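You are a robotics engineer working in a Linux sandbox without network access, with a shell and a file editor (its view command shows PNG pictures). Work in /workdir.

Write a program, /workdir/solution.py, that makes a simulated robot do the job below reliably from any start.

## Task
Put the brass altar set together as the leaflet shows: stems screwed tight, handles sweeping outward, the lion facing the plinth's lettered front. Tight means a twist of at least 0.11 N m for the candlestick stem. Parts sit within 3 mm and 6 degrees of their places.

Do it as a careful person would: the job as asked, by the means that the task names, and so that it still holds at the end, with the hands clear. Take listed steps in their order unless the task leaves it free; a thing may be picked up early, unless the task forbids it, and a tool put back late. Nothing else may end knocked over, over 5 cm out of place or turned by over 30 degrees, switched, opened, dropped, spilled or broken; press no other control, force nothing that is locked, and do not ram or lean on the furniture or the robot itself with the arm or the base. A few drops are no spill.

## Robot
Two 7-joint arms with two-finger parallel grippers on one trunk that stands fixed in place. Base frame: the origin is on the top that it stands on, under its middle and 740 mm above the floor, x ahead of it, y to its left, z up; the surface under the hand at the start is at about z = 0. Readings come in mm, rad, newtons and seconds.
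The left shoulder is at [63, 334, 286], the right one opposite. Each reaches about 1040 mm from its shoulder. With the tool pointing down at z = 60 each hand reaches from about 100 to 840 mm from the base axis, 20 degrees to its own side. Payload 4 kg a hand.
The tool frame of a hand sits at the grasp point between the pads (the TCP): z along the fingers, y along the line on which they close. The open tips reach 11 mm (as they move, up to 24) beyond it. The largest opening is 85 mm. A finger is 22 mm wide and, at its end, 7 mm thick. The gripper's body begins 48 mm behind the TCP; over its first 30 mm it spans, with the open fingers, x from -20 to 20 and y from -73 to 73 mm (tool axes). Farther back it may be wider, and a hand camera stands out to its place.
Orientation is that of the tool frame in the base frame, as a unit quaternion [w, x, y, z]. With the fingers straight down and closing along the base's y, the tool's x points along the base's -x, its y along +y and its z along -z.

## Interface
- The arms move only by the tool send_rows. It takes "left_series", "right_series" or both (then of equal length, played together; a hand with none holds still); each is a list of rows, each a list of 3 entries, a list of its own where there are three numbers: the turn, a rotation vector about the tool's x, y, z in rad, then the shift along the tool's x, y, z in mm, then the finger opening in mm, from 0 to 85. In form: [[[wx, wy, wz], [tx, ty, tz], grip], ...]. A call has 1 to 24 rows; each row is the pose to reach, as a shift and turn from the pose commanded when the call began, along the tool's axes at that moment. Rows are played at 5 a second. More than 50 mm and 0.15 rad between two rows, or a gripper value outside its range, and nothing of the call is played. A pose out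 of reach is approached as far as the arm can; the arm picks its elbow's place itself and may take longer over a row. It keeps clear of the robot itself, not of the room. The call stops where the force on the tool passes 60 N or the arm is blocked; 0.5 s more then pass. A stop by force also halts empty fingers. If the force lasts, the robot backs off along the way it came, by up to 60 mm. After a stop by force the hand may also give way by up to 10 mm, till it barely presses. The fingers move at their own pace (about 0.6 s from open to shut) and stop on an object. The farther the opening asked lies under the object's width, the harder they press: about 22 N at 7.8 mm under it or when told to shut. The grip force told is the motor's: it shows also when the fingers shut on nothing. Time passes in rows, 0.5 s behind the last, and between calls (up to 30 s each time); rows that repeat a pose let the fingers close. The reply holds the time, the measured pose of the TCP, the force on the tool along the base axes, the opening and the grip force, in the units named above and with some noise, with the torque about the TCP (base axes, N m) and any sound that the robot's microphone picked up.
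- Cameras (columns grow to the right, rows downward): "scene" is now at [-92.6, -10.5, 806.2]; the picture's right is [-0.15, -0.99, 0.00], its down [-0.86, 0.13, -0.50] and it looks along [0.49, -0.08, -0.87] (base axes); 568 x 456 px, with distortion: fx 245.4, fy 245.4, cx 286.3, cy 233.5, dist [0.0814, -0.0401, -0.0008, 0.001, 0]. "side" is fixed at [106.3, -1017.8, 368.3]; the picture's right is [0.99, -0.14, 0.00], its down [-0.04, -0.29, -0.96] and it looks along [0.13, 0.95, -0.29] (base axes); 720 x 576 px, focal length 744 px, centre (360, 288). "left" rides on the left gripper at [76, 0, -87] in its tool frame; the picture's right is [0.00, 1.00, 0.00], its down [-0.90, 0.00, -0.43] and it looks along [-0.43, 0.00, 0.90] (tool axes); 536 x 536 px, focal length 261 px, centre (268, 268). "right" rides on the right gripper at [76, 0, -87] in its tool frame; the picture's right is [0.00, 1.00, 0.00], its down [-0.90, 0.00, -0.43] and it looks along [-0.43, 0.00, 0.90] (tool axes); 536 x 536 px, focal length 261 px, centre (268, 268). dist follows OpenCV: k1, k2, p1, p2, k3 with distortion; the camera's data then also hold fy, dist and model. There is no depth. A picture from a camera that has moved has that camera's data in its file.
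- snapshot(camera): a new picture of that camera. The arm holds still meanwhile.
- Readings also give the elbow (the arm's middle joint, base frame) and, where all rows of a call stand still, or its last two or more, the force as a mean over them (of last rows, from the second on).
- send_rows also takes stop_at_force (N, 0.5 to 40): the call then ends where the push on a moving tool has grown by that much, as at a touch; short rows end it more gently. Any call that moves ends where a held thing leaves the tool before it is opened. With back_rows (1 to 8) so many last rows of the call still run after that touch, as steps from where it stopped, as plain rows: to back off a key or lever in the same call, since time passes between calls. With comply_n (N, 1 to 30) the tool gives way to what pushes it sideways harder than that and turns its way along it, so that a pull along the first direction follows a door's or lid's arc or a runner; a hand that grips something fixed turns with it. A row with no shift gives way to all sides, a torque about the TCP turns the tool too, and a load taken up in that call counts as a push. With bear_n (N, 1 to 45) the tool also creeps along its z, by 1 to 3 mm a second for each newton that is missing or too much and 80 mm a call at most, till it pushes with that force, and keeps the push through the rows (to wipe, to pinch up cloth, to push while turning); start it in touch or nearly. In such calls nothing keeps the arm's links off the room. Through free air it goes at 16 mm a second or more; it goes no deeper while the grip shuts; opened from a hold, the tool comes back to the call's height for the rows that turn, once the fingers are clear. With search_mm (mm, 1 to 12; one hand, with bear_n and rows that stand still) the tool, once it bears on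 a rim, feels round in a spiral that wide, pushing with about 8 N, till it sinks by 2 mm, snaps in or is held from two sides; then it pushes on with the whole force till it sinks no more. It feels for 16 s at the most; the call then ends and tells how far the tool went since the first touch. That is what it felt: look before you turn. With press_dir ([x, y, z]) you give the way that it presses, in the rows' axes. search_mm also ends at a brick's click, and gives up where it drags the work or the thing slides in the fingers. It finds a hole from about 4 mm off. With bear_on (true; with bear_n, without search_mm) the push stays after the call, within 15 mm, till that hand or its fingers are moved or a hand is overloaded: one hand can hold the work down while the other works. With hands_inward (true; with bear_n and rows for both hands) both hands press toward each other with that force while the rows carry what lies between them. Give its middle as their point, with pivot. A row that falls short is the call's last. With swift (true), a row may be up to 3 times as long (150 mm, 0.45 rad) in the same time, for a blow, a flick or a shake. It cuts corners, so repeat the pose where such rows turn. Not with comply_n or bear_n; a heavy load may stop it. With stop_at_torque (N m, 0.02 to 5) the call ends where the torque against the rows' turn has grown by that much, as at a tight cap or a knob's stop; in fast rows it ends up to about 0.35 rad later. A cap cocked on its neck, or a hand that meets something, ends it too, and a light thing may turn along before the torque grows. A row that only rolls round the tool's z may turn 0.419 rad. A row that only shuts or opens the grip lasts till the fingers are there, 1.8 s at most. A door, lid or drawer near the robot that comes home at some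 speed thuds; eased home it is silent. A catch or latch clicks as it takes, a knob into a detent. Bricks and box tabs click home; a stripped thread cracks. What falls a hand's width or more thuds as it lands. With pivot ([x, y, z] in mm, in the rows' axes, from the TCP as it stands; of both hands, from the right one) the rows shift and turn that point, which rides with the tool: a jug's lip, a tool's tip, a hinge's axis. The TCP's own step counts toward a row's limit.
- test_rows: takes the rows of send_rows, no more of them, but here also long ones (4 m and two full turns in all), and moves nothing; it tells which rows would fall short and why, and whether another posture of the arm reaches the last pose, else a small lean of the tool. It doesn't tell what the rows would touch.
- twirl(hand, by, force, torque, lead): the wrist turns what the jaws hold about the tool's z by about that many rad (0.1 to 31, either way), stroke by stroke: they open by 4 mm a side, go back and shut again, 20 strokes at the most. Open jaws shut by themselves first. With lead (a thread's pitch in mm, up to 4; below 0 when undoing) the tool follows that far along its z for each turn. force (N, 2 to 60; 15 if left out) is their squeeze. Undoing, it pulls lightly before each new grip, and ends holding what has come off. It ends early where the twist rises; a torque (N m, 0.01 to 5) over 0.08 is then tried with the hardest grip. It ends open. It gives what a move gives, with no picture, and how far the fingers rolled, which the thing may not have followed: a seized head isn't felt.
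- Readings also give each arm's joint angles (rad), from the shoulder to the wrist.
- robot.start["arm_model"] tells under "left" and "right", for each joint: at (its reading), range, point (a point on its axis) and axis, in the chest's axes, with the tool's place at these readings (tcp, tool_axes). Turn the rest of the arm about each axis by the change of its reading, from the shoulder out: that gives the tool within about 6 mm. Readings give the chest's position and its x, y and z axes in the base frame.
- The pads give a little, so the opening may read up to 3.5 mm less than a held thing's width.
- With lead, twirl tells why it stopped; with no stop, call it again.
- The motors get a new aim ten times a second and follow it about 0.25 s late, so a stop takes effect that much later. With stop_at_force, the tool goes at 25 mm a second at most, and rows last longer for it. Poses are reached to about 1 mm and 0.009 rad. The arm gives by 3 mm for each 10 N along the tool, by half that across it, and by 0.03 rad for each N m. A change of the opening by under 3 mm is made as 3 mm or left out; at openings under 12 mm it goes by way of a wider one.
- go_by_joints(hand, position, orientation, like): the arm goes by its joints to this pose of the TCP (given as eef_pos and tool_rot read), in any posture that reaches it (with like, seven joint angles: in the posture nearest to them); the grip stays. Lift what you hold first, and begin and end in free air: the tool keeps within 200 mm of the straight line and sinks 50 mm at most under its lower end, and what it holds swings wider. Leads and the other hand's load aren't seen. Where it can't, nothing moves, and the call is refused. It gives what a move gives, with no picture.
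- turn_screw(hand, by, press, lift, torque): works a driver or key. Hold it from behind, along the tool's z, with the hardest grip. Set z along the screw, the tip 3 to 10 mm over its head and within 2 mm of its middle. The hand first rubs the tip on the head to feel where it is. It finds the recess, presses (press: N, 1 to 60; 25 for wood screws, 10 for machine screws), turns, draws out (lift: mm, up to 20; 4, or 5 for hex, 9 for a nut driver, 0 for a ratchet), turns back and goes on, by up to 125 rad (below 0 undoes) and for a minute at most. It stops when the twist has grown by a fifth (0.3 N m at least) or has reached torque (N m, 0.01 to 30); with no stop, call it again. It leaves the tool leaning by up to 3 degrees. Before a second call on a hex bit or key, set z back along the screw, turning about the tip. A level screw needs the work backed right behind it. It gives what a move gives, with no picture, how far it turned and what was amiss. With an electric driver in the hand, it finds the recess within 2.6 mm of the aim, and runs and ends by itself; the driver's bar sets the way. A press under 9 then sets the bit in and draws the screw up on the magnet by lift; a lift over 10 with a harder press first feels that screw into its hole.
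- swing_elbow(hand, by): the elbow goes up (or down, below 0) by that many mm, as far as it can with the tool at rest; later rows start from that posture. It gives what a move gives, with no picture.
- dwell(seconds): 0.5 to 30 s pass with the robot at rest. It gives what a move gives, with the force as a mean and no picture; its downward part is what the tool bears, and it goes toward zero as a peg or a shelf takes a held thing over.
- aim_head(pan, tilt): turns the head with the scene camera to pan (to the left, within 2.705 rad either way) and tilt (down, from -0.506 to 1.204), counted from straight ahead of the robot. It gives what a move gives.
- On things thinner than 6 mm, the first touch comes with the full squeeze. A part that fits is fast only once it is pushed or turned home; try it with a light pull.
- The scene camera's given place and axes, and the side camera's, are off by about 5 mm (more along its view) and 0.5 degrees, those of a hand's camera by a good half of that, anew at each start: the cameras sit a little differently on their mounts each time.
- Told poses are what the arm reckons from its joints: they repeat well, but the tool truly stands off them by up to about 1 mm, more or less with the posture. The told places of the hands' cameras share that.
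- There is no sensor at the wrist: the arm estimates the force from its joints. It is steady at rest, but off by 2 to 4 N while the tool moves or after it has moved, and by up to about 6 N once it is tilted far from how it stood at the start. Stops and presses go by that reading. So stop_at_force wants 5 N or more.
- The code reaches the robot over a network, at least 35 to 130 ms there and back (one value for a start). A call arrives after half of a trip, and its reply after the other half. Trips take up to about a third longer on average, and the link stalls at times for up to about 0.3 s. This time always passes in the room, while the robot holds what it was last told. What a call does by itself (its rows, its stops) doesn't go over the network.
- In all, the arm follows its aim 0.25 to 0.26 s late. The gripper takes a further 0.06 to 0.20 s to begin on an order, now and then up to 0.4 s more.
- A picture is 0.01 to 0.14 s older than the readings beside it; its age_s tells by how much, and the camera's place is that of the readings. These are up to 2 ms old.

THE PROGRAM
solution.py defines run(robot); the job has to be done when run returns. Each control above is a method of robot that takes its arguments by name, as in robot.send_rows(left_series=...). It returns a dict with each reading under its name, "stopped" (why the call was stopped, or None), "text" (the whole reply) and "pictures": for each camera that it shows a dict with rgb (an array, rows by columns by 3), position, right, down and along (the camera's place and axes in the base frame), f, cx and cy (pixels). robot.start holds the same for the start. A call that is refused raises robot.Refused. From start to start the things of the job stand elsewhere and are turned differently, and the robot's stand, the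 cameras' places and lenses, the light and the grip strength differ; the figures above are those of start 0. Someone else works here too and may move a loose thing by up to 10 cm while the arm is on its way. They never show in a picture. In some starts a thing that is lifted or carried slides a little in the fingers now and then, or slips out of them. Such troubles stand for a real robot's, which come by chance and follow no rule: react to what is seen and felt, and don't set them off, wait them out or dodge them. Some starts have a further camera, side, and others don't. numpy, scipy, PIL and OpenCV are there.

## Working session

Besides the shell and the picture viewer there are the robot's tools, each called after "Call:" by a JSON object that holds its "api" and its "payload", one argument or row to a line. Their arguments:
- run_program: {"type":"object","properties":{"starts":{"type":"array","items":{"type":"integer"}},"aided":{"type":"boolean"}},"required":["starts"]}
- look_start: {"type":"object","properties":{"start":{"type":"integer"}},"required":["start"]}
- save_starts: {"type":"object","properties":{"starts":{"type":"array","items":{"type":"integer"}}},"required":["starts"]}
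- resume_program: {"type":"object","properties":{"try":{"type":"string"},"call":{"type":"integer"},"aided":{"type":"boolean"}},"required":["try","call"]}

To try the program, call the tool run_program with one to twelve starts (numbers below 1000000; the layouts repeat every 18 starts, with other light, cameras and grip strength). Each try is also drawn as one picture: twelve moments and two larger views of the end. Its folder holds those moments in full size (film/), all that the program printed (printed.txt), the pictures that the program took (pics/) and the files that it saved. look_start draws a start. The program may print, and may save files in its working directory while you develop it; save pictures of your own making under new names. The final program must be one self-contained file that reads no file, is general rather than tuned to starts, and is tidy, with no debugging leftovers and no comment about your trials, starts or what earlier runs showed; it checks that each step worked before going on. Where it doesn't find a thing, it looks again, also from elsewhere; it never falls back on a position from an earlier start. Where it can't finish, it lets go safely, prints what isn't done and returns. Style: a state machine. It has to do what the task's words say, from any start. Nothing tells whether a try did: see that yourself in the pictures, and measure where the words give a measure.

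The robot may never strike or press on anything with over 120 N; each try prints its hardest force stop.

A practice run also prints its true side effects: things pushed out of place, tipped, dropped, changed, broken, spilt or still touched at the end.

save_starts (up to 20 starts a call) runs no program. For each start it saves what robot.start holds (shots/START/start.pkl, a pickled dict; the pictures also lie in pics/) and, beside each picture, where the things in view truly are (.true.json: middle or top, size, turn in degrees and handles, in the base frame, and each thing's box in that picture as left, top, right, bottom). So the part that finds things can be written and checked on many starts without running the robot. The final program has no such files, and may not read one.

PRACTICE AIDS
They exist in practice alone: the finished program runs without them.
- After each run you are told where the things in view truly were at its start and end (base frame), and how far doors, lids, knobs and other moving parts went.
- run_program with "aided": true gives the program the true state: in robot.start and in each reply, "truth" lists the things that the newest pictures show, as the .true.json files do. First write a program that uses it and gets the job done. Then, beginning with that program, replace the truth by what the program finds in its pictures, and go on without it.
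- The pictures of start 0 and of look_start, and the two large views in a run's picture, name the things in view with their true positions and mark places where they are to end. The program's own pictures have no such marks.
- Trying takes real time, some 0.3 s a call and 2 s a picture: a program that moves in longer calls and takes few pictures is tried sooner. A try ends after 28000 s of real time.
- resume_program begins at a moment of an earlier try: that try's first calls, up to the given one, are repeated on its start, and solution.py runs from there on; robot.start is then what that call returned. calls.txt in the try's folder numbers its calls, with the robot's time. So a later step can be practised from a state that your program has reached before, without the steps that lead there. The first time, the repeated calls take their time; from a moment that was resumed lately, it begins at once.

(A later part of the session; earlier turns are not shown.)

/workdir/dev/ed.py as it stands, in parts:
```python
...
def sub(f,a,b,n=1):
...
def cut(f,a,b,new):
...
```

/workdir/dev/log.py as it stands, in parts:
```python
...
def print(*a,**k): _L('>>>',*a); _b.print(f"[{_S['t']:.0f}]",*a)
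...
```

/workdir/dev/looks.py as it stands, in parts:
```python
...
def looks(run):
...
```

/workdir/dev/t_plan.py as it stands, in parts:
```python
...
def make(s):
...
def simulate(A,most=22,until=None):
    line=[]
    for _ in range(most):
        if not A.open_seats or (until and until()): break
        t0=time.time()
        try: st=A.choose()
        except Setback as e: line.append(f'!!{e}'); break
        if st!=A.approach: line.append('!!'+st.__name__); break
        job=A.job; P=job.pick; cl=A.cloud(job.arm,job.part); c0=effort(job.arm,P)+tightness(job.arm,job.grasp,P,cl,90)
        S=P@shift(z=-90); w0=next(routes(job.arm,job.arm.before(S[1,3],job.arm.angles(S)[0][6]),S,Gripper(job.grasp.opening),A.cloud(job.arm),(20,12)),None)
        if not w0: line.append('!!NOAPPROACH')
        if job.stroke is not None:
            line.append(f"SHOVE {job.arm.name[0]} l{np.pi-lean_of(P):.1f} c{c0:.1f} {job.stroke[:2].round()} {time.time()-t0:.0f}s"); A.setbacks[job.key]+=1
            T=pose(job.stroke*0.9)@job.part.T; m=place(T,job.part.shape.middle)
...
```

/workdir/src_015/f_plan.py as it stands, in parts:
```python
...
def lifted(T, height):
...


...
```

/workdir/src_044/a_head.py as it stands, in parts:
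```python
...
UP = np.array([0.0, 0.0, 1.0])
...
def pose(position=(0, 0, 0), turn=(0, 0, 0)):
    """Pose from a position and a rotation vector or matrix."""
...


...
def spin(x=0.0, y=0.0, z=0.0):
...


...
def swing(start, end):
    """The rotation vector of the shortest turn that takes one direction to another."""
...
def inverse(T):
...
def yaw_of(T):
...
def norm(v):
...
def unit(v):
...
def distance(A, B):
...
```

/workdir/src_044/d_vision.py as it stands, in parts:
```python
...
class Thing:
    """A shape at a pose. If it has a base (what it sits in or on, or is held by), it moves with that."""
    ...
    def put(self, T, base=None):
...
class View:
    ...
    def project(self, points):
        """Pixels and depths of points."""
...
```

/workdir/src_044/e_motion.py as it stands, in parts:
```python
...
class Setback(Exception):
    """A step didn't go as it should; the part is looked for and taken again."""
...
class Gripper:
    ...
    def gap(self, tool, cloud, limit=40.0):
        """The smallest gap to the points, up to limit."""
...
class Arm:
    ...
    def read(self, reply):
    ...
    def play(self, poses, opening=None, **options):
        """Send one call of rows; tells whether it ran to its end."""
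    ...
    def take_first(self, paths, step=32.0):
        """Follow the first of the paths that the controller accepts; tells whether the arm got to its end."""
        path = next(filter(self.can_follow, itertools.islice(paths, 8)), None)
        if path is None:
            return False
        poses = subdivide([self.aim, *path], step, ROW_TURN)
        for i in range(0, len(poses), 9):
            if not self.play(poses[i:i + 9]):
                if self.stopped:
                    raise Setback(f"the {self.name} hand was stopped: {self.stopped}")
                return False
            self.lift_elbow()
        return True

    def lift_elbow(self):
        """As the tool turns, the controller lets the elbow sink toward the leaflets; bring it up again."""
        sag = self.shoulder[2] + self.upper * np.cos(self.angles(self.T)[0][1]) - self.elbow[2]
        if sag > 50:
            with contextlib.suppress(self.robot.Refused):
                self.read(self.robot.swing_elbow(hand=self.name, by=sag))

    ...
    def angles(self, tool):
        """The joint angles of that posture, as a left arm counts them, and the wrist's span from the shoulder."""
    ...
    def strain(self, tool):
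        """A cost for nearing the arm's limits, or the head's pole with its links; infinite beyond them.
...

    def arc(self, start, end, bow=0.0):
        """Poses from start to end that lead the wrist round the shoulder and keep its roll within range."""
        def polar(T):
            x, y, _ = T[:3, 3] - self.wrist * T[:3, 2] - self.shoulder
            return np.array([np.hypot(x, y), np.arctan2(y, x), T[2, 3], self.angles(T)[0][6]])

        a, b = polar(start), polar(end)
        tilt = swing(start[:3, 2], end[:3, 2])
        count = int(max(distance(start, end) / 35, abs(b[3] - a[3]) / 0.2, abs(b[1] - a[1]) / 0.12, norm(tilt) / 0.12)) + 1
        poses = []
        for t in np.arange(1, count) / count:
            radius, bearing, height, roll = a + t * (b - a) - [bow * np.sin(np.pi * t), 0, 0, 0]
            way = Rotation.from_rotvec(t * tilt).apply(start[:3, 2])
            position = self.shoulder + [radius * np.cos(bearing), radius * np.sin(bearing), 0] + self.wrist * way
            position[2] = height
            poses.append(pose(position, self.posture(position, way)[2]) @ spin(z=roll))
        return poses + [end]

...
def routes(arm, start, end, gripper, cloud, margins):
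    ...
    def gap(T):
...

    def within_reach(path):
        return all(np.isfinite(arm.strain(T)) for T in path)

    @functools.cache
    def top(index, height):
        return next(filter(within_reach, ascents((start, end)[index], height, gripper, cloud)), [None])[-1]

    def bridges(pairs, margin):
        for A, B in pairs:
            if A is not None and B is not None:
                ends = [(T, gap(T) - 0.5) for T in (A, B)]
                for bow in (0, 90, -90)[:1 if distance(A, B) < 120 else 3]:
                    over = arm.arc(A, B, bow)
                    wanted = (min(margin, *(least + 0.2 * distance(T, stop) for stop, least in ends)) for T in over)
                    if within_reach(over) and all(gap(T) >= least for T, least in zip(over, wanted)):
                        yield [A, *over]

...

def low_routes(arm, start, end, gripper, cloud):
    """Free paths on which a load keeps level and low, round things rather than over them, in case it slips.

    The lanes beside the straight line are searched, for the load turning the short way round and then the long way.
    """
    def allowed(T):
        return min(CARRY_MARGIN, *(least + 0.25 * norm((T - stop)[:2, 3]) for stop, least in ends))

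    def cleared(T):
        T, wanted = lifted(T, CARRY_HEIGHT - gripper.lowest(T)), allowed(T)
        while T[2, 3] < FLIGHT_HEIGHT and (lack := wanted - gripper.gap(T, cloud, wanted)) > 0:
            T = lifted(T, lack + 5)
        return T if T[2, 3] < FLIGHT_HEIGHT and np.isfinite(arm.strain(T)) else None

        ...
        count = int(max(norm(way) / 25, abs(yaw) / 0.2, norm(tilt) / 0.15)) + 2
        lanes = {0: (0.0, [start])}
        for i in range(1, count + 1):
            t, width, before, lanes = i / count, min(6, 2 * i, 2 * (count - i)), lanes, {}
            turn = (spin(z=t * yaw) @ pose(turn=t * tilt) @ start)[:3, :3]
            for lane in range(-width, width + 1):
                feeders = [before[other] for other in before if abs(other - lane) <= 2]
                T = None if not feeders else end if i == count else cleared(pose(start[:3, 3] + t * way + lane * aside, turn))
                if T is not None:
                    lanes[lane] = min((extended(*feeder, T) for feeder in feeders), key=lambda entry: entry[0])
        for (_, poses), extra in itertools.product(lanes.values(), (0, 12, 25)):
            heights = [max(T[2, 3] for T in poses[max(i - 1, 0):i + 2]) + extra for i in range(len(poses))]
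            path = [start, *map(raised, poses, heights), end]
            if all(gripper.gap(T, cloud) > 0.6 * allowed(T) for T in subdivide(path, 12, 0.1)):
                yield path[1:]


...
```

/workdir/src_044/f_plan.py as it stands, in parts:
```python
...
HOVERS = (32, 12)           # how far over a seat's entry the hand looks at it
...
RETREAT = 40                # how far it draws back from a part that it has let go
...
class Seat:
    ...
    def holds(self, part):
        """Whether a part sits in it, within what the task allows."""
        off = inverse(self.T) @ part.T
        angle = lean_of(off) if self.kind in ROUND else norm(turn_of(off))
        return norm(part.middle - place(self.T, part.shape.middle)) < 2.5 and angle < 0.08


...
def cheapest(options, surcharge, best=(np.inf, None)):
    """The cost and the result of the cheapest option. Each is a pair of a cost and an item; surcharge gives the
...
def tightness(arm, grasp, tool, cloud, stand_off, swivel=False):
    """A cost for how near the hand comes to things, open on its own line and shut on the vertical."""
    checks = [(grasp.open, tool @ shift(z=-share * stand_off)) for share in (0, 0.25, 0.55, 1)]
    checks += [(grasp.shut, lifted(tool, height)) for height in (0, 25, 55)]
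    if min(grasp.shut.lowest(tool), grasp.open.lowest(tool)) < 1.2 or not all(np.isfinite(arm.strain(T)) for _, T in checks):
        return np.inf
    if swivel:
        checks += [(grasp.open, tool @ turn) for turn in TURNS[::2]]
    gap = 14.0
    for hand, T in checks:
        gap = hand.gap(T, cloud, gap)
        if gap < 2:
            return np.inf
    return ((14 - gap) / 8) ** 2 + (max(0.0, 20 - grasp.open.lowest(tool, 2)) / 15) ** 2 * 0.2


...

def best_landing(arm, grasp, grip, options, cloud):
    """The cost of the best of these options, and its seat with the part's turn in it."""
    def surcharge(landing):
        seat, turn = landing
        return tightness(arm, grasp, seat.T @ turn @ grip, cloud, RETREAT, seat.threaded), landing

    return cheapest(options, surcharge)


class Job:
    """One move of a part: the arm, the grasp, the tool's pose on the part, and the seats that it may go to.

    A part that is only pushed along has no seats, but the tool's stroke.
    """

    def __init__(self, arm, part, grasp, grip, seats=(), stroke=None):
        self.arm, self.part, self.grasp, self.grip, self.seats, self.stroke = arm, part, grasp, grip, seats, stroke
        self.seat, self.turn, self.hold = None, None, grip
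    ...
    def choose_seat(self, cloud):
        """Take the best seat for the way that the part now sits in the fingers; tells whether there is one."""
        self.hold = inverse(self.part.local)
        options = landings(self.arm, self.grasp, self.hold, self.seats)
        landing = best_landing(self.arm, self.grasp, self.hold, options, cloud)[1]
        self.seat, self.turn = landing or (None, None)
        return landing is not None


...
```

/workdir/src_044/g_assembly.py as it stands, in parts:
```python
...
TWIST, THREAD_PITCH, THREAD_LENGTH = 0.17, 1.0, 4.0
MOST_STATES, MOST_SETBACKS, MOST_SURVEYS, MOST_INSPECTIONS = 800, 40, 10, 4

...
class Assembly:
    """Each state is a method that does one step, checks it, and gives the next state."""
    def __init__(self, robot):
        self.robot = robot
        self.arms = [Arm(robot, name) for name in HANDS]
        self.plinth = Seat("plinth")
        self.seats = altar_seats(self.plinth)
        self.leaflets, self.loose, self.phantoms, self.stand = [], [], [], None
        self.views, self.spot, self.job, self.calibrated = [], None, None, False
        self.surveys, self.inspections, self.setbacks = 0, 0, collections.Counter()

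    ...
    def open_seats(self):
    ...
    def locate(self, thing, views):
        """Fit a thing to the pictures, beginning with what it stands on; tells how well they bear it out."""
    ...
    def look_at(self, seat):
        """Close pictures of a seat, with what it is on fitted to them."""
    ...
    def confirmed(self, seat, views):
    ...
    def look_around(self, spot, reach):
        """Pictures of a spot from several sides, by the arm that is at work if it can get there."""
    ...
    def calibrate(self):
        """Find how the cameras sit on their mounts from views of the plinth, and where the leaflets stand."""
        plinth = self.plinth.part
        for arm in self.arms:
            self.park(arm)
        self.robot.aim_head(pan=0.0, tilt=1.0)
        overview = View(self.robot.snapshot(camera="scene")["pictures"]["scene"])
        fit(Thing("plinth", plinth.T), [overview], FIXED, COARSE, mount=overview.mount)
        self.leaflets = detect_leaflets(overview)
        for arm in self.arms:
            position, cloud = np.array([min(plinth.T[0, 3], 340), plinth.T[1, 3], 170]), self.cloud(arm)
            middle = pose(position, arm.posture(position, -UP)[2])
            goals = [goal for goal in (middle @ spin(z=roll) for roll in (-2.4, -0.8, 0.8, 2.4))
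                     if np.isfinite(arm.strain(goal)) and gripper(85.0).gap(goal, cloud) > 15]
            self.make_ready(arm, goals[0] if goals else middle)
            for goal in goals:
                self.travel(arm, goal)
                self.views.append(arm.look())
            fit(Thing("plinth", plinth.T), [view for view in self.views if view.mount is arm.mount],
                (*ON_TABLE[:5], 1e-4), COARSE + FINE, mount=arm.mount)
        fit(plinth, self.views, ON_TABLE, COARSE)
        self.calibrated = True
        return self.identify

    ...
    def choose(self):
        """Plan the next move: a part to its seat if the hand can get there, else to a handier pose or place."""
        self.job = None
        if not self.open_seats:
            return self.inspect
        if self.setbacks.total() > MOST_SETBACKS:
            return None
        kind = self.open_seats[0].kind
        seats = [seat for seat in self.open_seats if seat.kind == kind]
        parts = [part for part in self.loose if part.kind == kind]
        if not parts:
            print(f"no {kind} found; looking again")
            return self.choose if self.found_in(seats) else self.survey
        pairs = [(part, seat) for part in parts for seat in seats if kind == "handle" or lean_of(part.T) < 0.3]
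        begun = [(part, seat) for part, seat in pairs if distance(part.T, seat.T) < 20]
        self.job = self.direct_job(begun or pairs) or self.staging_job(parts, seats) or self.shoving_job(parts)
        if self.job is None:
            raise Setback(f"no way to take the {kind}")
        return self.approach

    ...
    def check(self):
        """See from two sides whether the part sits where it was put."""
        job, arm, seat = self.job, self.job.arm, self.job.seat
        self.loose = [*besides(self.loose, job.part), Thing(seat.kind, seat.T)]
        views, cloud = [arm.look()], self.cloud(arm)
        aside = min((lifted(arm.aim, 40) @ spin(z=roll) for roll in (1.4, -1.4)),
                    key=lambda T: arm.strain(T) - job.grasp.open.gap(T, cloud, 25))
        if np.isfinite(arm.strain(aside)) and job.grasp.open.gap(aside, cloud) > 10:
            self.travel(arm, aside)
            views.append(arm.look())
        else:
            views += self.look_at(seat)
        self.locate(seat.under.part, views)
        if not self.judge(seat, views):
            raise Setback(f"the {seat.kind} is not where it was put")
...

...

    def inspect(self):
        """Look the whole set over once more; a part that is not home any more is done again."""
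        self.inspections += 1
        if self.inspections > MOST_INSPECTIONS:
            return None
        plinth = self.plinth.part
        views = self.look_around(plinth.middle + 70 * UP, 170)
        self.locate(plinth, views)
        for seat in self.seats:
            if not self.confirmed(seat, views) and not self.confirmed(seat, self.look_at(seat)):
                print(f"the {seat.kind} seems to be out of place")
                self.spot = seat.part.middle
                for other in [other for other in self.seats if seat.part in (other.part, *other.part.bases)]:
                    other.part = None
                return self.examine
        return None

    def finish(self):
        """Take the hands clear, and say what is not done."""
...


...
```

```bash
cd /workdir && cat > /tmp/t.py <<'EOF'
from dev.t_plan import *
import dev.t_plan as tp
lr=low_routes
def spy(arm,start,end,G,cloud):
    w=next(lr(arm,start,end,G,cloud),None)
    if w is None:
        way, tilt = (end - start)[:3, 3], swing(start[:3, :3] @ end[2, :3], UP)
        short=yaw_of(end @ inverse(pose(turn=tilt) @ start))
        print('start',start[:3,3].round(),start[:3,2],'end',end[:3,3].round(),end[:3,2],'short',short)
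        for yaw in (short, short - 2 * np.pi * np.sign(short)):
            for t in np.linspace(0,1,9):
                T=pose(start[:3,3]+t*way,(spin(z=t * yaw) @ pose(turn=t * tilt) @ start)[:3, :3]); a,span=arm.angles(T)
                print('   %.1f strain %.1f span %.0f'%(yaw,arm.strain(T),span),a[4:],'crook %.2f'%(np.hypot(a[5]*np.cos(a[4])+.55,a[5]*np.sin(a[4]))-.72),'gap %.0f'%G.gap(T,cloud))
    else: yield w
tp.low_routes=spy
s=int(sys.argv[1]); A=make(s); print(s,simulate(A,until=lambda:A.open_seats[0].kind=='pan'))
EOF
(python3 - 6 <<EOF
exec(open('/tmp/t.py').read())
EOF
) > /tmp/a6.txt 2>&1 &
python3 - 8 <<EOF > /tmp/a8.txt 2>&1
exec(open('/tmp/t.py').read())
EOF
wait; cat /tmp/a6.txt /tmp/a8.txt
```

```text
start [ 325. -367.   57.] [ 0.14  0.55 -0.82] end [ 325. -431.   73.] [ 0.22 -0.83 -0.51] short 1.1868238913561444
   1.2 strain 0.1 span 303 [0.9  0.69 0.7 ] crook 0.40 gap 40
   1.2 strain 0.1 span 327 [0.59 0.65 1.08] crook 0.43 gap 40
   1.2 strain 0.1 span 344 [0.27 0.65 1.44] crook 0.47 gap 40
   1.2 strain 0.1 span 350 [-0.04  0.66  1.77] crook 0.49 gap 40
   1.2 strain 0.2 span 347 [-0.34  0.68  2.08] crook 0.49 gap 40
   1.2 strain 0.2 span 333 [-0.63  0.71  2.4 ] crook 0.48 gap 40
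   1.2 strain 1.0 span 311 [-0.91  0.76  2.74] crook 0.46 gap 40
   1.2 strain inf span 284 [-1.15  0.84  3.1 ] crook 0.46 gap 40
   1.2 strain 1.7 span 257 [-1.34  0.95 -2.8 ] crook 0.48 gap 40
   -5.1 strain 0.1 span 303 [0.9  0.69 0.7 ] crook 0.40 gap 40
   -5.1 strain inf span 235 [1.46 0.43 0.86] crook 0.01 gap 40
   -5.1 strain inf span 230 [1.55 0.24 1.61] crook -0.12 gap 40
   -5.1 strain inf span 250 [1.02 0.25 2.82] crook -0.01 gap 40
   -5.1 strain inf span 244 [1.27 0.33 3.1 ] crook -0.00 gap 40
   -5.1 strain inf span 191 [2.1  0.51 2.71] crook -0.19 gap 40
   -5.1 strain inf span 100 [2.83 1.88 2.47] crook 0.65 gap 0
   -5.1 strain inf span 107 [-2.32  1.76 -1.84] crook 0.73 gap 0
   -5.1 strain 1.7 span 257 [-1.34  0.95 -2.8 ] crook 0.48 gap 40
6 ['urn r l0.0 c0.1/0.1 h46/54(0.4s) 14s', 'han r l1.0 c1.7/2.0 h59/124(1.4s) d0.8 5s', 'han r l0.5 c0.7/0.6 h50/124(1.8s) d0.8', 'lid r l0.3 c0.2/0.3 h63/157(1.7s) 5s', 'ste>T0 l l0.5 c0.6/2.0 h33/43(2.0s) d0.3 54s', 'ste r l0.0 c0.1/0.9 h52/93(1.4s) 9s', 'ste>T0 r l0.6 c0.8/2.7 HIGH141/283 d1.2 32s', 'ste r l0.0 c0.1/1.0 h41/93(1.4s)']
start [283. 173.  57.] [ 0.33  0.46 -0.82] end [325. 131.  73.] [ 0.22  0.83 -0.51] short -2.1118483949131392
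   -2.1 strain 0.1 span 324 [0.79 0.74 0.74] crook 0.47 gap 40
   -2.1 strain 0.1 span 301 [0.83 0.56 1.12] crook 0.29 gap 40
   -2.1 strain 0.1 span 309 [0.6  0.49 1.78] crook 0.27 gap 40
   -2.1 strain 0.3 span 344 [0.32 0.59 2.44] crook 0.40 gap 40
   -2.1 strain 1.5 span 390 [0.22 0.79 2.85] crook 0.61 gap 40
   -2.1 strain inf span 436 [0.24 1.   3.09] crook 0.82 gap 40
   -2.1 strain inf span 472 [ 0.32  1.19 -3.03] crook 1.00 gap 40
   -2.1 strain inf span 494 [ 0.43  1.33 -2.92] crook 1.12 gap 17
   -2.1 strain 1.6 span 500 [ 0.57  1.42 -2.86] crook 1.19 gap 40
   4.2 strain 0.1 span 324 [0.79 0.74 0.74] crook 0.47 gap 40
   4.2 strain 0.1 span 378 [0.34 0.81 1.  ] crook 0.62 gap 40
   4.2 strain 0.1 span 380 [-0.    0.75  1.06] crook 0.58 gap 40
   4.2 strain 0.1 span 330 [-0.4   0.53  1.12] crook 0.34 gap 40
   4.2 strain inf span 245 [-1.62  0.26  1.9 ] crook -0.12 gap 40
   4.2 strain inf span 177 [2.93 0.59 2.77] crook -0.59 gap 36
   4.2 strain inf span 230 [1.78 0.67 2.88] crook 0.05 gap 38
   4.2 strain inf span 363 [ 0.93  0.96 -2.99] crook 0.64 gap 24
   4.2 strain 1.6 span 500 [ 0.57  1.42 -2.86] crook 1.19 gap 40
start [ 390. -445.   51.] [-0.   -0.72 -0.69] end [ 393. -438.   82.] [-0.18 -0.68 -0.71] short 2.879793265790644
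   2.9 strain 0.6 span 643 [-1.09  0.43 -1.7 ] crook 0.12 gap 40
   2.9 strain inf span 665 [-0.07  0.48 -3.04] crook 0.31 gap 40
   2.9 strain 2.1 span 727 [0.16 1.09 2.73] crook 0.92 gap 40
   2.9 strain inf span 794 [0.14 1.51 2.42] crook 1.34 gap 40
   2.9 strain inf span 842 [0.01 1.67 2.1 ] crook 1.50 gap 40
   2.9 strain inf span 855 [-0.18  1.72  1.79] crook 1.54 gap 16
   2.9 strain inf span 829 [-0.38  1.64  1.5 ] crook 1.44 gap 0
   2.9 strain inf span 766 [-0.55  1.44  1.24] crook 1.21 gap 0
   2.9 strain 0.3 span 680 [-0.87  0.78  1.4 ] crook 0.50 gap 15
   -3.4 strain 0.6 span 643 [-1.09  0.43 -1.7 ] crook 0.12 gap 40
   -3.4 strain inf span 734 [-0.54  1.23 -2.03] crook 1.00 gap 0
   -3.4 strain inf span 813 [-0.4   1.57 -1.75] crook 1.36 gap 0
   -3.4 strain inf span 854 [-0.21  1.7  -1.41] crook 1.52 gap 6
   -3.4 strain inf span 847 [-0.01  1.68 -1.03] crook 1.51 gap 25
   -3.4 strain inf span 798 [ 0.11  1.53 -0.64] crook 1.36 gap 40
   -3.4 strain 1.3 span 729 [ 0.09  1.15 -0.23] crook 0.98 gap 40
   -3.4 strain 0.3 span 676 [-0.28  0.63  0.49] crook 0.45 gap 40
   -3.4 strain 0.3 span 680 [-0.87  0.78  1.4 ] crook 0.50 gap 15
8 ['urn l l0.0 c0.2/0.2 h46/54(0.4s) 15s', 'han r l0.0 c0.3/0.1 h47/124(1.8s) d0.3', 'han r l0.3 c0.2/0.2 h64/124(0.7s) d0.8', 'lid l l0.3 c0.5/0.3 h74/160(2.0s) 5s', 'ste>T0 l l0.6 c0.8/3.3 HIGH57/67 d1.2 54s', 'ste l l0.0 c0.1/1.0 h62/93(0.4s) 9s', 'ste>T91 r l0.0 c0.7/0.2 h29/31(0.5s) 19s', 'ste>T0 l l0.8 c1.9/1.2 HIGH244/273 d0.3 27s', 'ste r l0.0 c0.1/0.9 h52/93(0.4s)']
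```

```bash
cd /workdir && python3 - <<'EOF'
exec(open('dev/ed.py').read())
f='src/e_motion.py'
sub(f,'''def low_routes(arm''','''def glides(start, end):
    """Straight paths from start to end on which a load tilts evenly, and turns the short way round or the long."""
    way, tilt = (end - start)[:3, 3], swing(start[:3, :3] @ end[2, :3], UP)
    short = yaw_of(end @ inverse(pose(turn=tilt) @ start))
    for yaw in (short, short - 2 * np.pi * np.sign(short)):
        count = int(max(norm(way) / 25, abs(yaw) / 0.2, norm(tilt) / 0.15)) + 2
        yield [pose(start[:3, 3] + t * way, (spin(z=t * yaw) @ pose(turn=t * tilt) @ start)[:3, :3])
               for t in np.arange(1, count + 1) / count]


def low_routes(arm''')
sub(f,'''    The lanes beside the straight line are searched, for the load turning the short way round and then the long way.
''','''    The lanes beside each straight path are searched for the lowest way.
''')
cut(f,'''    way, tilt = (end - start)[:3, 3], swing(start[:3, :3] @ end[2, :3], UP)
    aside''','''                if T is not None:
                    lanes''','''    aside = 30 * unit(np.cross(UP, (end - start)[:3, 3]))
    for line in glides(start, end):
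        lanes = {0: (0.0, [start])}
        for i, middle in enumerate(line, 1):
            width, before, lanes = min(6, 2 * i, 2 * (len(line) - i)), lanes, {}
            for lane in range(-width, width + 1):
                feeders = [before[other] for other in before if abs(other - lane) <= 2]
                T = None if not feeders else end if i == len(line) else cleared(pose(lane * aside) @ middle)
''')
sub(f,'''    def within_reach(path):
        return all(np.isfinite(arm.strain(T)) for T in path)

''','')
sub(f,'filter(within_reach,','filter(arm.reaches,'); sub(f,'if within_reach(over)','if arm.reaches(over)')
sub(f,'''    def arc(self''','''    def reaches(self, path):
        return all(np.isfinite(self.strain(T)) for T in path)

    def arc(self''')
sub(f,'and np.isfinite(arm.strain(T)) else None','and arm.reaches([T]) else None')
cut(f,'''        for i in range(0, len(poses), 9):''','''    def lift_elbow''','''        while poses:
            count = 10 if self.elbow[2] > 580 else 4
            if not self.play(poses[:count]):
                if self.stopped:
                    raise Setback(f"the {self.name} hand was stopped: {self.stopped}")
                return False
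            poses = poses[count:]
            self.lift_elbow()
        return True

''')
sub(f,'if sag > 50:','if sag > 35:')
f='src/f_plan.py'
sub(f,'not all(np.isfinite(arm.strain(T)) for _, T in checks)','not arm.reaches(T for _, T in checks)')
cut(f,'def best_landing(','class Job','''def best_landing(arm, grasp, grip, options, cloud, start=None):
    """The cost of the best of these options, and its seat with the part's turn in it.

    With the tool's start, those cost more that the arm can't get to on a straight path.
    """
    def surcharge(landing):
        seat, turn = landing
        tool = seat.T @ turn @ grip
        cost = tightness(arm, grasp, tool, cloud, RETREAT, seat.threaded)
        if start is not None and np.isfinite(cost):
            cost += 2.5 * (not any(map(arm.reaches, glides(start, lifted(tool, seat.depth + HOVERS[0])))))
        return cost, landing

    return cheapest(options, surcharge)


''')
sub(f,'self.hold, options, cloud)[1]','self.hold, options, cloud, self.arm.T)[1]')
sub(f,'angle < 0.08','angle < 0.06')
f='src/g_assembly.py'
sub(f,'if np.isfinite(arm.strain(goal)) and gripper','if arm.reaches([goal]) and gripper')
sub(f,'if np.isfinite(arm.strain(aside)) and','if arm.reaches([aside]) and')
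sub(f,'''        if not self.open_seats:
            return self.inspect
        if self.setbacks.total() > MOST_SETBACKS:
            return None
        kind = self.open_seats[0].kind
''','''        kind = self.open_seats[0].kind if self.open_seats else None
        if self.setbacks.total() > MOST_SETBACKS:
            return None
        if kind != self.step:
            return self.inspect
        if kind is None:
            return None
''')
cut(f,'''    def inspect(self):''','''    def finish''','''    def inspect(self):
        """After each step of the leaflet, look the whole set over; a part that is not home any more is done again."""
        plinth = self.plinth.part
        views = self.look_around(plinth.middle + 70 * UP, 170)
        self.locate(plinth, views)
        for seat in self.seats:
            if seat.part and not self.confirmed(seat, views) and not self.confirmed(seat, self.look_at(seat)):
                print(f"the {seat.kind} seems to be out of place")
                self.spot = seat.part.middle
                self.setbacks[seat.kind] += 4
                for other in self.seats:
                    if other.part and self.spot_part in (other.part, *other.part.bases):
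                        other.part = None
                return self.examine
        return None

''')
EOF
sed -n '/def inspect/,/def finish/p' src_044/g_assembly.py
```

```text
    def inspect(self):
        """Look the whole set over once more; a part that is not home any more is done again."""
        self.inspections += 1
        if self.inspections > MOST_INSPECTIONS:
            return None
        plinth = self.plinth.part
        views = self.look_around(plinth.middle + 70 * UP, 170)
        self.locate(plinth, views)
        for seat in self.seats:
            if not self.confirmed(seat, views) and not self.confirmed(seat, self.look_at(seat)):
                print(f"the {seat.kind} seems to be out of place")
                self.spot = seat.part.middle
                for other in [other for other in self.seats if seat.part in (other.part, *other.part.bases)]:
                    other.part = None
                return self.examine
        return None

    def finish(self):
```

```bash
cd /workdir && python3 - <<'EOF'
exec(open('dev/ed.py').read())
f='src/g_assembly.py'
cut(f,'''        kind = self.open_seats[0].kind if self.open_seats else None''','''        seats = [seat for seat in self.open_seats if seat.kind == kind]''','''        kind = self.step
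        if self.setbacks.total() > MOST_SETBACKS or self.repairs > MOST_REPAIRS:
            return None
        if not self.open_seats or self.open_seats[0].kind != kind:
            return self.inspect
''')
cut(f,'''    def inspect(self):''','''    def finish''','''    def inspect(self):
        """After each step of the leaflet, look the whole set over; a part that is not home any more is done again."""
        plinth = self.plinth.part
        views = self.look_around(plinth.middle + 70 * UP, 170)
        self.locate(plinth, views)
        for seat in self.seats:
            if seat.part and not self.confirmed(seat, views) and not self.confirmed(seat, self.look_at(seat)):
                print(f"the {seat.kind} seems to be out of place")
                self.spot, self.step = seat.part.middle, seat.kind
                self.repairs += 1
                for other in [other for other in self.seats if other.part and seat.part in (other.part, *other.part.bases)]:
                    other.part = None
                return self.examine
        if not self.open_seats:
            return None
        self.step = self.open_seats[0].kind
        return self.choose

''')
sub(f,'MOST_STATES, MOST_SETBACKS, MOST_SURVEYS, MOST_INSPECTIONS = 800, 40, 10, 4','MOST_STATES, MOST_SETBACKS, MOST_SURVEYS, MOST_REPAIRS = 800, 40, 10, 8')
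sub(f,'self.surveys, self.inspections, self.setbacks = 0, 0, collections.Counter()','self.step, self.surveys, self.repairs, self.setbacks = self.seats[0].kind, 0, 0, collections.Counter()')
sub('dev/t_plan.py',"        t0=time.time()\n        try: st=A.choose()","        t0=time.time(); A.step=A.open_seats[0].kind\n        try: st=A.choose()")
EOF
cat > dev/mkstate.py <<'EOF'
from dev.looks import *
import base64
# usage: run look state -> dev/state.py restores what was known at that look and begins at that state
run,n,state=sys.argv[1],int(sys.argv[2]),sys.argv[3]; L=looks(run)
mounts={L[i]['arm']:L[i]['mount'].tolist() for i in sorted(L) if i<=n}
things=[(k,T.tolist(),b) for k,T,b in L[n]['things']]
open('/workdir/dev/state.py','w').write(f'''
def _begin(self):
    data={things!r}; mounts={mounts!r}
    for a in self.arms: a.mount[:]=mounts[a.name]; a.parked=abs(a.T[1,3])>690
    th=[Thing(k,np.array(T)) for k,T,b in data]
    for t,(k,T,b) in zip(th,data): t.put(np.array(T),None if b is None else th[b])
    for t in th:
        seat=[s for s in self.seats if s.part is None and s.kind==t.kind and s.under.part and distance(s.T,t.T)<3]
        if t.kind=='plinth': self.plinth.part=t
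        elif t.kind=='leaflet': self.leaflets.append(t)
        elif t.kind=='stand': self.stand=t
        elif seat: seat[0].part=Thing(t.kind,seat[0].T,seat[0].under.part); seat[0].tried=True; seat[0].tight=seat[0].threaded
        else: self.loose.append(t)
    self.calibrated=True; self.surveys=1
    return self.{state}
Assembly.begin=_begin
''')
EOF
python3 -m dev.mkstate 044_start86 38 choose && echo "_CALLS,_SECS=330,1500" > /tmp/lim.py && bash dev/build.sh dev/log.py dev/state.py /tmp/lim.py
(python3 - 6 <<EOF
exec(open('/tmp/t.py').read())
EOF
) > /tmp/a6.txt 2>&1 &
python3 - 8 <<EOF > /tmp/a8.txt 2>&1
exec(open('/tmp/t.py').read())
EOF
wait; grep -v "^   " /tmp/a6.txt /tmp/a8.txt
```

```text
2236 solution.py
/tmp/a6.txt:6 ['urn r l0.0 c0.1/0.1 h46/54(0.3s) 12s', 'han r l1.0 c1.7/2.0 h59/124(1.4s) d0.8 5s', 'han r l0.5 c0.7/0.6 h50/124(1.7s) d0.8', 'lid r l0.3 c0.2/0.3 h63/157(1.6s) 4s', 'ste>T0 l l0.5 c0.6/2.0 h33/43(2.0s) d0.3 52s', 'ste r l0.0 c0.1/0.9 h52/93(1.4s) 9s', 'ste>T0 r l0.6 c0.8/3.3 h30/33(0.6s) d1.2 28s', 'ste r l0.0 c0.1/1.0 h46/93(1.2s)']
/tmp/a8.txt:8 ['urn l l0.0 c0.2/0.2 h46/54(0.4s) 12s', 'han r l0.0 c0.3/0.1 h47/124(1.8s) d0.3', 'han r l0.3 c0.2/0.2 h64/124(0.7s) d0.8', 'lid l l0.3 c0.5/0.3 h74/160(1.9s) 5s', 'ste>T0 l l0.6 c0.8/3.3 h30/32(0.5s) d1.2 53s', 'ste l l0.0 c0.1/1.0 h42/93(1.1s) 6s', 'ste>T91 r l0.0 c0.7/0.2 h29/31(0.5s) 18s', 'ste>T0 l l0.8 c1.9/2.3 h30/35(2.5s) d0.3 29s', 'ste r l0.0 c0.2/0.9 h42/93(1.7s) 6s']
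```

Call:
{"api": "resume_program", "payload": {
  "try": "044_start86",
  "call": 167,
  "aided": true
}}

```text
start 86: the program ran to its end; ended at 966 s after 330 calls; force stops 0; side effects: none; picture: runs/045_start86/film.png
truly, at the start (base frame, mm): altar plinth middle [360.0, -150.0, 31.0], turned -90.0 degrees; brass urn middle [375.0, -386.0, 51.0], turned -72.0 degrees; urn handle middle [219.0, -519.0, 45.0], turned -71.0 degrees; urn handle middle [240.0, -580.0, 45.0], turned -71.0 degrees; lion lid middle [206.0, -420.0, 32.0], turned 153.0 degrees; drip pan middle [228.0, -248.0, 7.0], turned 52.0 degrees; candle socket middle [110.0, 169.0, 16.0], turned 154.0 degrees; drip pan middle [174.0, -111.0, 7.0], turned 59.0 degrees; candle socket middle [420.0, 48.0, 16.0], turned 6.0 degrees; candlestick stem middle [254.0, 82.0, 14.0], turned -125.0 degrees; candlestick stem middle [393.0, -523.0, 14.0], turned -89.0 degrees; gift box leaflet middle [551.0, -530.0, 133.0], turned 90.0 degrees; handle stand middle [230.0, -550.0, 10.0], turned -71.0 degrees; red gift box lid flap middle [530.0, -150.0, 2.0], turned to -0.0 degrees (shut 90.0, open 0.0); red gift box right lid wing middle [595.0, -56.0, 2.0], turned to 0.0 degrees (shut 90.0, open 0.0); red gift box lid middle [597.0, -150.0, 2.0], turned to -0.0 degrees (shut 90.0, open 0.0)
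truly, at the end (base frame, mm): altar plinth middle [360.0, -150.0, 31.0], turned -90.0 degrees; brass urn middle [360.0, -149.0, 65.0], turned -90.0 degrees; urn handle middle [360.0, -205.0, 117.0], turned -90.0 degrees; urn handle middle [359.0, -111.0, 125.0], turned 93.0 degrees; lion lid middle [206.0, -420.0, 32.0], turned 153.0 degrees; drip pan middle [228.0, -248.0, 7.0], turned 52.0 degrees; candle socket middle [110.0, 169.0, 16.0], turned 154.0 degrees; drip pan middle [174.0, -111.0, 7.0], turned 59.0 degrees; candle socket middle [420.0, 48.0, 16.0], turned 6.0 degrees; candlestick stem middle [254.0, 82.0, 14.0], turned -125.0 degrees; candlestick stem middle [393.0, -523.0, 14.0], turned -89.0 degrees; red gift box lid flap middle [530.0, -150.0, 2.0], turned to -0.0 degrees (shut 90.0, open 0.0); red gift box lid middle [597.0, -150.0, 2.0], turned to -0.0 degrees (shut 90.0, open 0.0); red gift box left lid wing middle [595.0, -245.0, 2.0], turned to 0.0 degrees (shut 90.0, open 0.0); red gift box right lid wing middle [595.0, -56.0, 2.0], turned to 0.0 degrees (shut 90.0, open 0.0); red gift box back wall middle [669.0, -150.0, 2.0], turned to -0.0 degrees (shut 90.0, open 0.0)
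truly, parts that move: red gift box lid flap turns from 90 (shut) to 0 (open) degrees: -0 at the start, -0 to -0 on the way, -0 at the end; red gift box right lid wing turns from 90 (shut) to 0 (open) degrees: 0 at the start, 0 to 0 on the way, 0 at the end; red gift box lid turns from 90 (shut) to 0 (open) degrees: -0 at the start, -0 to -0 on the way, -0 at the end; red gift box left lid wing turns from 90 (shut) to 0 (open) degrees: 0 at the start, 0 to 0 on the way, 0 at the end; red gift box back wall turns from 90 (shut) to 0 (open) degrees: -0 at the start, -0 to -0 on the way, -0 at the end; red gift box left back ear turns from 90 (shut) to 0 (open) degrees: 0 at the start, 0 to 0 on the way, 0 at the end; red gift box right back ear turns from 90 (shut) to 0 (open) degrees: 0 at the start, 0 to 0 on the way, 0 at the end
[354] the handle seems to be out of place
[411] no handle found; looking again
[490] no handle found; looking again
[563] no handle found; looking again
[642] no handle found; looking again
[708] no handle found; looking again
[787] no handle found; looking again
[859] no handle found; looking again
[881] the handle is in its seat, but not home
[910] approach: the handle is not where it was
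[964] no handle found; looking again
[964] WATCHDOG after 332 calls
[964] real time 615 cpu 100 calls 332
```

```bash
cd /workdir && sed -n 1,40p runs/045_start86/log.txt | cut -c1-200; grep -A12 "not home" runs/045_start86/log.txt | cut -c1-200; cat > /tmp/t.py <<'EOF'
from dev.looks import *
L=looks('045_start86'); ims=[]
for n in (4,5,6,7,8,9):
    v,th,part=mk(L[n]); c=v.project(np.array([359.,-111,120]))[0].astype(int); r=70
    im=cv2.copyMakeBorder(np.clip(v.colour[...,::-1]*215,0,255).astype('u1'),r,r,r,r,0)[c[1]:c[1]+2*r,c[0]:c[0]+2*r]
    ims.append(cv2.resize(im,None,fx=3,fy=3,interpolation=cv2.INTER_CUBIC))
cv2.imwrite('v/a.png',np.vstack([np.hstack(ims[:3]),np.hstack(ims[3:])]))
EOF
python3 - <<EOF
exec(open('/tmp/t.py').read())
EOF
sed -n '/^def evidence/,/^FALLEN/p' src/d_vision.py; cat src/c_models.py
```

```text
== choose t=305 call=0 cpu=1
== inspect t=305 call=0 cpu=1
   #3 locate plinth 0.75 moved [ 0.2   0.61 -0.38] [-0.  -0.  -0.1] | true[-0.  -0.1 -0.1] yaw -90.0 (-90) tilt 0 (0)
   #3 seated urn True home share 0.79 contrast 0.89
   holds urn True [-0.27  0.21  0.23] [-0.1 -0.1 -0.1]  | true[ 0.3  0.6 -0.8] yaw -90.0 (-90) tilt 0 (0)
   #3 seated handle True home share 0.84 contrast 0.94
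   holds handle True [-0.11  0.06  0.08] [-0.  0. -0.]  | true[ 0.2  0.7 -0.5] yaw -90.0 (-90) tilt 0 (0)
   #3 seated handle False home share 0.32 contrast 0.01
   #6 locate urn 0.70 moved [-0.48 -0.23  0.5 ] [-0.1 -0.   0. ] | true[ 0.4  1.  -1.1] yaw -90.0 (-90) tilt 0 (0)
   #6 seated handle False home share 0.30 contrast 0.00
>>> the handle seems to be out of place
== examine t=354 call=33 cpu=4
   #9 locate urn 0.76 moved [-0.11  0.04 -0.31] [-0.  0.  0.] | true[ 0.5  1.  -0.8] yaw -90.0 (-90) tilt 0 (0)
   #9 seated handle False home share 0.27 contrast 0.00
   #12 locate plinth 0.77 moved [ 0.15  0.19 -0.35] [-0. -0. -0.] | true[ 0.1 -0.1  0.3] yaw -90.0 (-90) tilt 0 (0)
== identify t=411 call=66 cpu=13
   views [10, 11, 12] found [('pan', [174.0, -111.0, 7.0], 0), ('stem', [254.0, 83.0, 15.0], 91), ('pan', [228.0, -248.0, 8.0], 0), ('socket', [420.0, 48.0, 17.0], 0), ('stem', [392.0, -523.0, 14.0], 
== choose t=411 call=66 cpu=14
>>> no handle found; looking again
   #15 locate urn 0.74 moved [-0.17 -0.15  0.61] [-0.2 -0.  -0. ] | true[ 0.3  1.  -0.8] yaw -90.0 (-90) tilt 0 (0)
   #15 seated handle False home share 0.32 contrast 0.00
== survey t=438 call=83 cpu=20
== identify t=490 call=103 cpu=21
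   views [16, 17, 18, 19, 20, 21, 22, 23] found [('pan', [174.0, -111.0, 7.0], 0), ('stem', [254.0, 83.0, 15.0], 91), ('pan', [228.0, -248.0, 8.0], 0), ('socket', [420.0, 48.0, 17.0], 0), ('stem', [39
== choose t=490 call=103 cpu=25
>>> no handle found; looking again
   #26 locate urn 0.77 moved [-0.1  -0.17 -0.77] [ 0.   0.  -0.1] | true[ 0.6  1.1 -1. ] yaw -90.0 (-90) tilt 0 (0)
   #26 seated handle False home share 0.31 contrast 0.00
== survey t=518 call=119 cpu=34
== identify t=563 call=135 cpu=35
   views [27, 28, 29, 30, 31, 32] found [('pan', [174.0, -111.0, 7.0], 0), ('stem', [254.0, 83.0, 15.0], 91), ('pan', [228.0, -248.0, 8.0], 0), ('socket', [420.0, 48.0, 17.0], 0), ('stem', [392.0, -52
== choose t=563 call=135 cpu=36
>>> no handle found; looking again
   #35 locate urn 0.76 moved [-0.15  0.02 -0.63] [ 0.  -0.1  0.1] | true[ 0.3  1.  -0.9] yaw -90.0 (-90) tilt 0 (0)
   #35 seated handle False home share 0.29 contrast 0.00
== survey t=588 call=151 cpu=45
== identify t=642 call=171 cpu=45
   views [36, 37, 38, 39, 40, 41, 42, 43] found [('pan', [174.0, -111.0, 7.0], 0), ('stem', [254.0, 83.0, 15.0], 91), ('pan', [228.0, -248.0, 8.0], 0), ('socket', [420.0, 48.0, 17.0], 0), ('stem', [39
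== choose t=642 call=171 cpu=49
>>> no handle found; looking again
>>> the handle is in its seat, but not home
== choose t=881 call=286 cpu=87
== approach t=881 call=286 cpu=89 handle right lean 0.33 cost 1.2 pt 34 at [ 359. -106.  118.] tilt 48 -> urn
   #76 locate handle 0.43 moved [-0.11  0.3  -0.  ] [ 0.  -0.2  0.4] | true[1.1 3.8 6.7] yaw 93.0 (97) tilt 33 (47)
   #77 locate handle 0.37 moved [ 0.19  0.77 -0.52] [-1.7  0.6 -1.1] | true[1.  2.4 6.9] yaw 93.0 (96) tilt 33 (46)
>>> approach: the handle is not where it was
== recover t=910 call=296 cpu=89
== examine t=914 call=298 cpu=89
   #80 locate urn 0.77 moved [-0.17 -0.07 -0.09] [ 0.1  0.  -0.1] | true[ 0.6  1.  -0.7] yaw -90.0 (-90) tilt 0 (0)
   #80 seated handle False home share 0.28 contrast 0.00
   #83 locate plinth 0.74 moved [ 0.12  0.37 -0.21] [-0. -0.  0.] | true[ 0.3 -0.4  0.3] yaw -90.0 (-90) tilt 0 (0)
== identify t=964 call=329 cpu=99
   views [81, 82, 83] found [('pan', [174.0, -111.0, 7.0], 0), ('stem', [254.0, 83.0, 15.0], 91), ('pan', [228.0, -248.0, 8.0], 0), ('socket', [420.0, 48.0, 17.0], 0), ('stem', [392.0, -523.0, 14.0], 
def evidence(thing, views, others=(), freedom=None):
    """Fit a guess and tell how well the pictures bear it out, from 0 to 1. Unusual poses count a little less."""
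    freedom = freedom or (ON_TABLE if thing.level else TUMBLED)
    share = fit(thing, nearest_views(thing, views), freedom, COARSE, others)
    oddness = (ON_TABLE, TUMBLED, LEANING).index(freedom) + (thing.T[2, 2] < -0.9) + max(0.0, -thing.bottom - 4)
    return np.sqrt(share) * contrast(thing, views, others) - 0.04 * oddness


def propped(score, thing, views, others):
    """A fitted guess's score and the guess, or better ones if it is taken to lean on something."""
    loose = Thing(thing.kind, thing.T)
    freedom = LEANING if len(nearest_views(thing, views)) > 1 else TUMBLED
    return max((score + 0.03, thing), (evidence(loose, views, others, freedom), loose), key=lambda entry: entry[0])


# ---------------------------------------------------------------- finding things

def resting(kind, T):
    """A pose turned as T, in which a part touches the table and has its middle over the origin."""
    shape, T = SHAPES[kind], pose(turn=T[:3, :3])
    return pose(-place(T, shape.middle) * [1, 1, 0] - place(T, shape.points)[:, 2].min() * UP) @ T


def rests(kind, tilts, bearings=(0,)):
    """Poses on the table of a part that is tipped over by the tilts toward the bearings (degrees)."""
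    return [resting(kind, spin(y=tilt) @ spin(z=-bearing)) for tilt in np.radians(tilts) for bearing in np.radians(bearings)]


LAID_OUT = {kind: rests(kind, (0, 91) if kind == "stem" else (0,))
            for kind in ("urn", "lid", "stem", "pan", "socket", "rack", "stand")}
FALLEN = {

# ---------------------------------------------------------------- the hand

TOOL_DOWN = spin(y=np.pi)
CAMERA = pose((76.3, 0, -86.8), np.array([[0, 1, 0], [-0.90283, 0, -0.43], [-0.43, 0, 0.90283]]).T)


def tip_reach(opening):
    """How far the finger tips stand beyond the TCP."""
    return np.sqrt(57.15 ** 2 - (opening / 2 - 6.2) ** 2) - 33.15


def hand_boxes(opening):
    """Boxes (pose, half sizes) in the tool frame that cover the hand; the first two are the pads."""
    def box(x0, x1, y0, y1, z0, z1):
        return shift((x0 + x1) / 2, (y0 + y1) / 2, (z0 + z1) / 2), np.abs([x1 - x0, y1 - y0, z1 - z0]) / 2

    def link(y0, z0, y1, z1, width, thickness):
        return (pose((0, (y0 + y1) / 2, (z0 + z1) / 2), (np.arctan2(y0 - y1, z1 - z0), 0, 0)),
                np.array([width, thickness, np.hypot(y1 - y0, z1 - z0) + thickness]) / 2)

    half, tip = opening / 2, tip_reach(opening)
    fingers = [(box(-11, 11, s * half, s * (half + 7), tip - 37.5, tip),
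                box(-7.5, 7.5, s * (half + 7), s * (half + 13), tip - 38, tip - 6),
                link(s * (half + 7), tip - 42, s * (half + 26), tip - 51, 29, 13),
                link(s * (half + 26), tip - 51, s * (61 + opening / 14), -65 - opening / 4, 29, 13),
                link(s * (half + 7), tip - 43, s * 12.7, -78, 37, 13)) for s in (-1, 1)]
    return [*itertools.chain(*zip(*fingers)),
            box(-16, 16, -43, 43, -100, -48), box(-38, 38, -38, 38, -190, -98), box(-46, 46, -46, 46, -355, -190),
            box(-58, -33, -16, 16, -123, -82), box(60, 98, -15, 15, -117, -82), box(30, 62, -6, 6, -128, -102),
            box(35, 82, -47, 47, -178, -128)]


def hand_screens(tool, opening, margin=1.2):
    """The fingers and the palm as things that hide what lies behind them; a little larger, but not between the pads."""
    solids = [block([(x + margin, y + margin, -z - margin), (x + margin, y + margin, z + margin)], T)
              for T, (x, y, z) in hand_boxes(opening + 2.5 * margin)[:11]]
    return [Thing("hand", tool, shape=Shape(*solids, spacing=50))]


# ---------------------------------------------------------------- the parts (front is -y, z is up when assembled)

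PLINTH_TOP, FOOT_X, FOOT_TOP, LEG_CIRCLE, STAND_TOP = 22.0, 110.0, 52.0, 30.0, 20.0
PIN_LENGTH, LUG_X, LUG_TOP, URN_TOP, PLUG_LENGTH, STEM_SHOULDER, PAN_FLOOR = 8.0, 49.0, 78.0, 102.0, 6.0, 77.0, 3.0
TENON_LENGTH, STUD_LENGTH, PEG_LENGTH = 11.0, 9.0, 13.0
LEGS = [spin(z=a) @ shift(LEG_CIRCLE) for a in np.radians([-90, 30, 150])]


def foot_solid(at):
    return lathe([(32, 22), (32, 26.7), (25, 38), (12, 48), (12, FOOT_TOP), (2.9, FOOT_TOP), (2.9, 59.5), (1.8, 61)], at)


def plinth_solids():
    rings = [lathe([(7.6, 21), (7.6, 22.5), (3.7, 22.5), (3.7, 22.05)], leg, 20) for leg in LEGS]
    return [block([(150, 55, 0), (150, 55, PLINTH_TOP)]), foot_solid(shift(-FOOT_X)), foot_solid(shift(FOOT_X)), *rings]


def urn_solids():
    body = lathe([(14, 32), (30.3, 37.6), (38.2, 47.9), (41.7, 55.5), (41.7, 68), (37.6, 73), (24, 82), (24, 98.1),
                  (26, 99), (26, URN_TOP), (19.9, URN_TOP), (19.9, 66), (14, 56), (6, 51)])
    leg = [(2.2, 0), (3.2, 1.2), (3.2, PIN_LENGTH), (7, PIN_LENGTH), (7, 12.7), (4.7, 17), (6.3, 29.8), (9.4, 40), (6.4, 46)]
    lug = [(9.8, 8.3, 62.3), (9.8, 8.3, LUG_TOP), (4.5, 4.5, LUG_TOP), (4.5, 4.5, 66)]
    return [body, *(lathe(leg, at, 16) for at in LEGS), block(lug, shift(-LUG_X)), block(lug, shift(LUG_X))]


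def handle_solids(at=np.eye(4)):
    """The handle sweeps toward +x; its origin is where the tenon leaves it."""
    def chamfered(a, b, c, d):
        inner, outer = np.array([a, 0, b]), np.array([c, 0, d])
        inward, face, edge = 0.9 * unit(outer - inner), np.array([0, 6, 0]), np.array([0, 5.3, 0])
        return place(at, [inner + inward - face, outer - inward - face, outer - edge, outer + edge,
                          outer - inward + face, inner + inward + face, inner + edge, inner - edge])

    sections = [(8.7, 0, -7.6, 0), (3.9, 20.3, -9.8, 22.4), (6.4, 33.9, -6.4, 41.1), (12.5, 42.8, 0.8, 53.9),
                (23.5, 46.8, 14.9, 60.7)]
    blade = Solid([chamfered(*section) for section in sections])
    return [blade, block([(2.9, 2.9, -TENON_LENGTH), (4, 4, -9), (4, 4, 1)], at)]


def lid_solids():
    dome = lathe([(18.5, 0), (19.5, PLUG_LENGTH), (26.5, PLUG_LENGTH), (26.5, 9.2), (23.5, 14.8), (18.3, 19.4), (8.1, 23.5)])
    lion = [egg((0, 3.4, 30.4), (8.7, 10.1, 8.4)), egg((0, -1.2, 40.6), (6.7, 6.3, 9.9)),
            egg((0, -1.7, 52.1), (9.3, 6.8, 8.4)), egg((0, -6, 52.5), (7.8, 7.1, 6.6)),
            egg((0, -12.5, 50.1), (4.1, 3.1, 3.8)), egg((0, 13.5, 40.2), (3.7, 3.8, 8.7), -0.29)]
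    for side in (-1, 1):
        lion += [egg((6 * side, -4.5, 60.2), (2.1, 1.2, 3.2), sides=8),
                 lathe([(2.6, 0), (2.6, 19.3)], pose((4.9 * side, -9.4, 22.4), (-0.177, 0, 0)), 8)]
    vents = [egg((19.85 * np.cos(a), 19.85 * np.sin(a), 17.2), (2.3, 2.3, 1.2), sides=8) for a in np.arange(8) * np.pi / 4]
    return [dome, *lion, *vents]


def leaflet_solids():
    """A board that leans back on two fins."""
    fins = [Solid([[(x + dx, *corner) for corner in ((-92, 0), (52, 0), (22, 210))] for dx in (-1, 1)]) for x in (-120, 120)]
    return [Solid([LEAFLET_BOARD, LEAFLET_BOARD + (0, 3, 0)]), *fins]


LEAFLET_BOARD = np.array([(-210, -96, 0), (210, -96, 0), (210, 50, 265), (-210, 50, 265)], float)
RING_MARKS = np.vstack([place(leg, [(5.6 * np.cos(a), 5.6 * np.sin(a), PLINTH_TOP) for a in range(6)]) for leg in LEGS])
RACK_SLOTS = [shift(-40, 0, STAND_TOP), shift(25, 0, STAND_TOP)]
SLOT_MARKS = np.array([slot[:3, 3] for slot in RACK_SLOTS])
TURNS = [spin(z=angle) for angle in np.arange(24) * np.pi / 12]
QUARTERS = TURNS[::6]
STAND = block([(60, 22.5, 0), (60, 22.5, STAND_TOP)])
SHAPES = {
    "plinth": Shape(*plinth_solids()),
    "feet": Shape(*plinth_solids()[1:], spacing=4),
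    "leaflet": Shape(*leaflet_solids(), spacing=4),
    "urn": Shape(*urn_solids()),
    "handle": Shape(*handle_solids(), spacing=1),
    "stand": Shape(STAND),
    "rack": Shape(STAND, *handle_solids(RACK_SLOTS[0]), *handle_solids(RACK_SLOTS[1])),
    "lid": Shape(*lid_solids()),
    "stem": Shape(lathe([(3.1, 10), (3.1, 0), (14, 0), (14, 11.1), (8, 15.2), (7.2, 21.3), (13.5, 30.4), (13.5, 44.3),
                         (7, 54.5), (6, 66.4), (10.9, 72.6), (10.9, STEM_SHOULDER), (3.9, STEM_SHOULDER), (3.9, 87.5),
                         (2.4, 90)]), spacing=1),
    "pan": Shape(lathe([(4.35, 0), (10, 0), (27, 4.4), (27, 12.6), (24.5, 12.6), (24.5, 4.8), (4.35, PAN_FLOOR)],
                       loop=True)),
    "socket": Shape(lathe([(4.3, 10), (4.3, 0), (10.3, 0), (10.3, 3.3), (9.5, 6.7), (11.3, 13.3), (11.3, 27.2), (13.4, 30.6),
                           (13.4, 31), (11.8, 31), (9.4, 15)]), spacing=1),
}
ROUND = ("stem", "pan", "socket")
```

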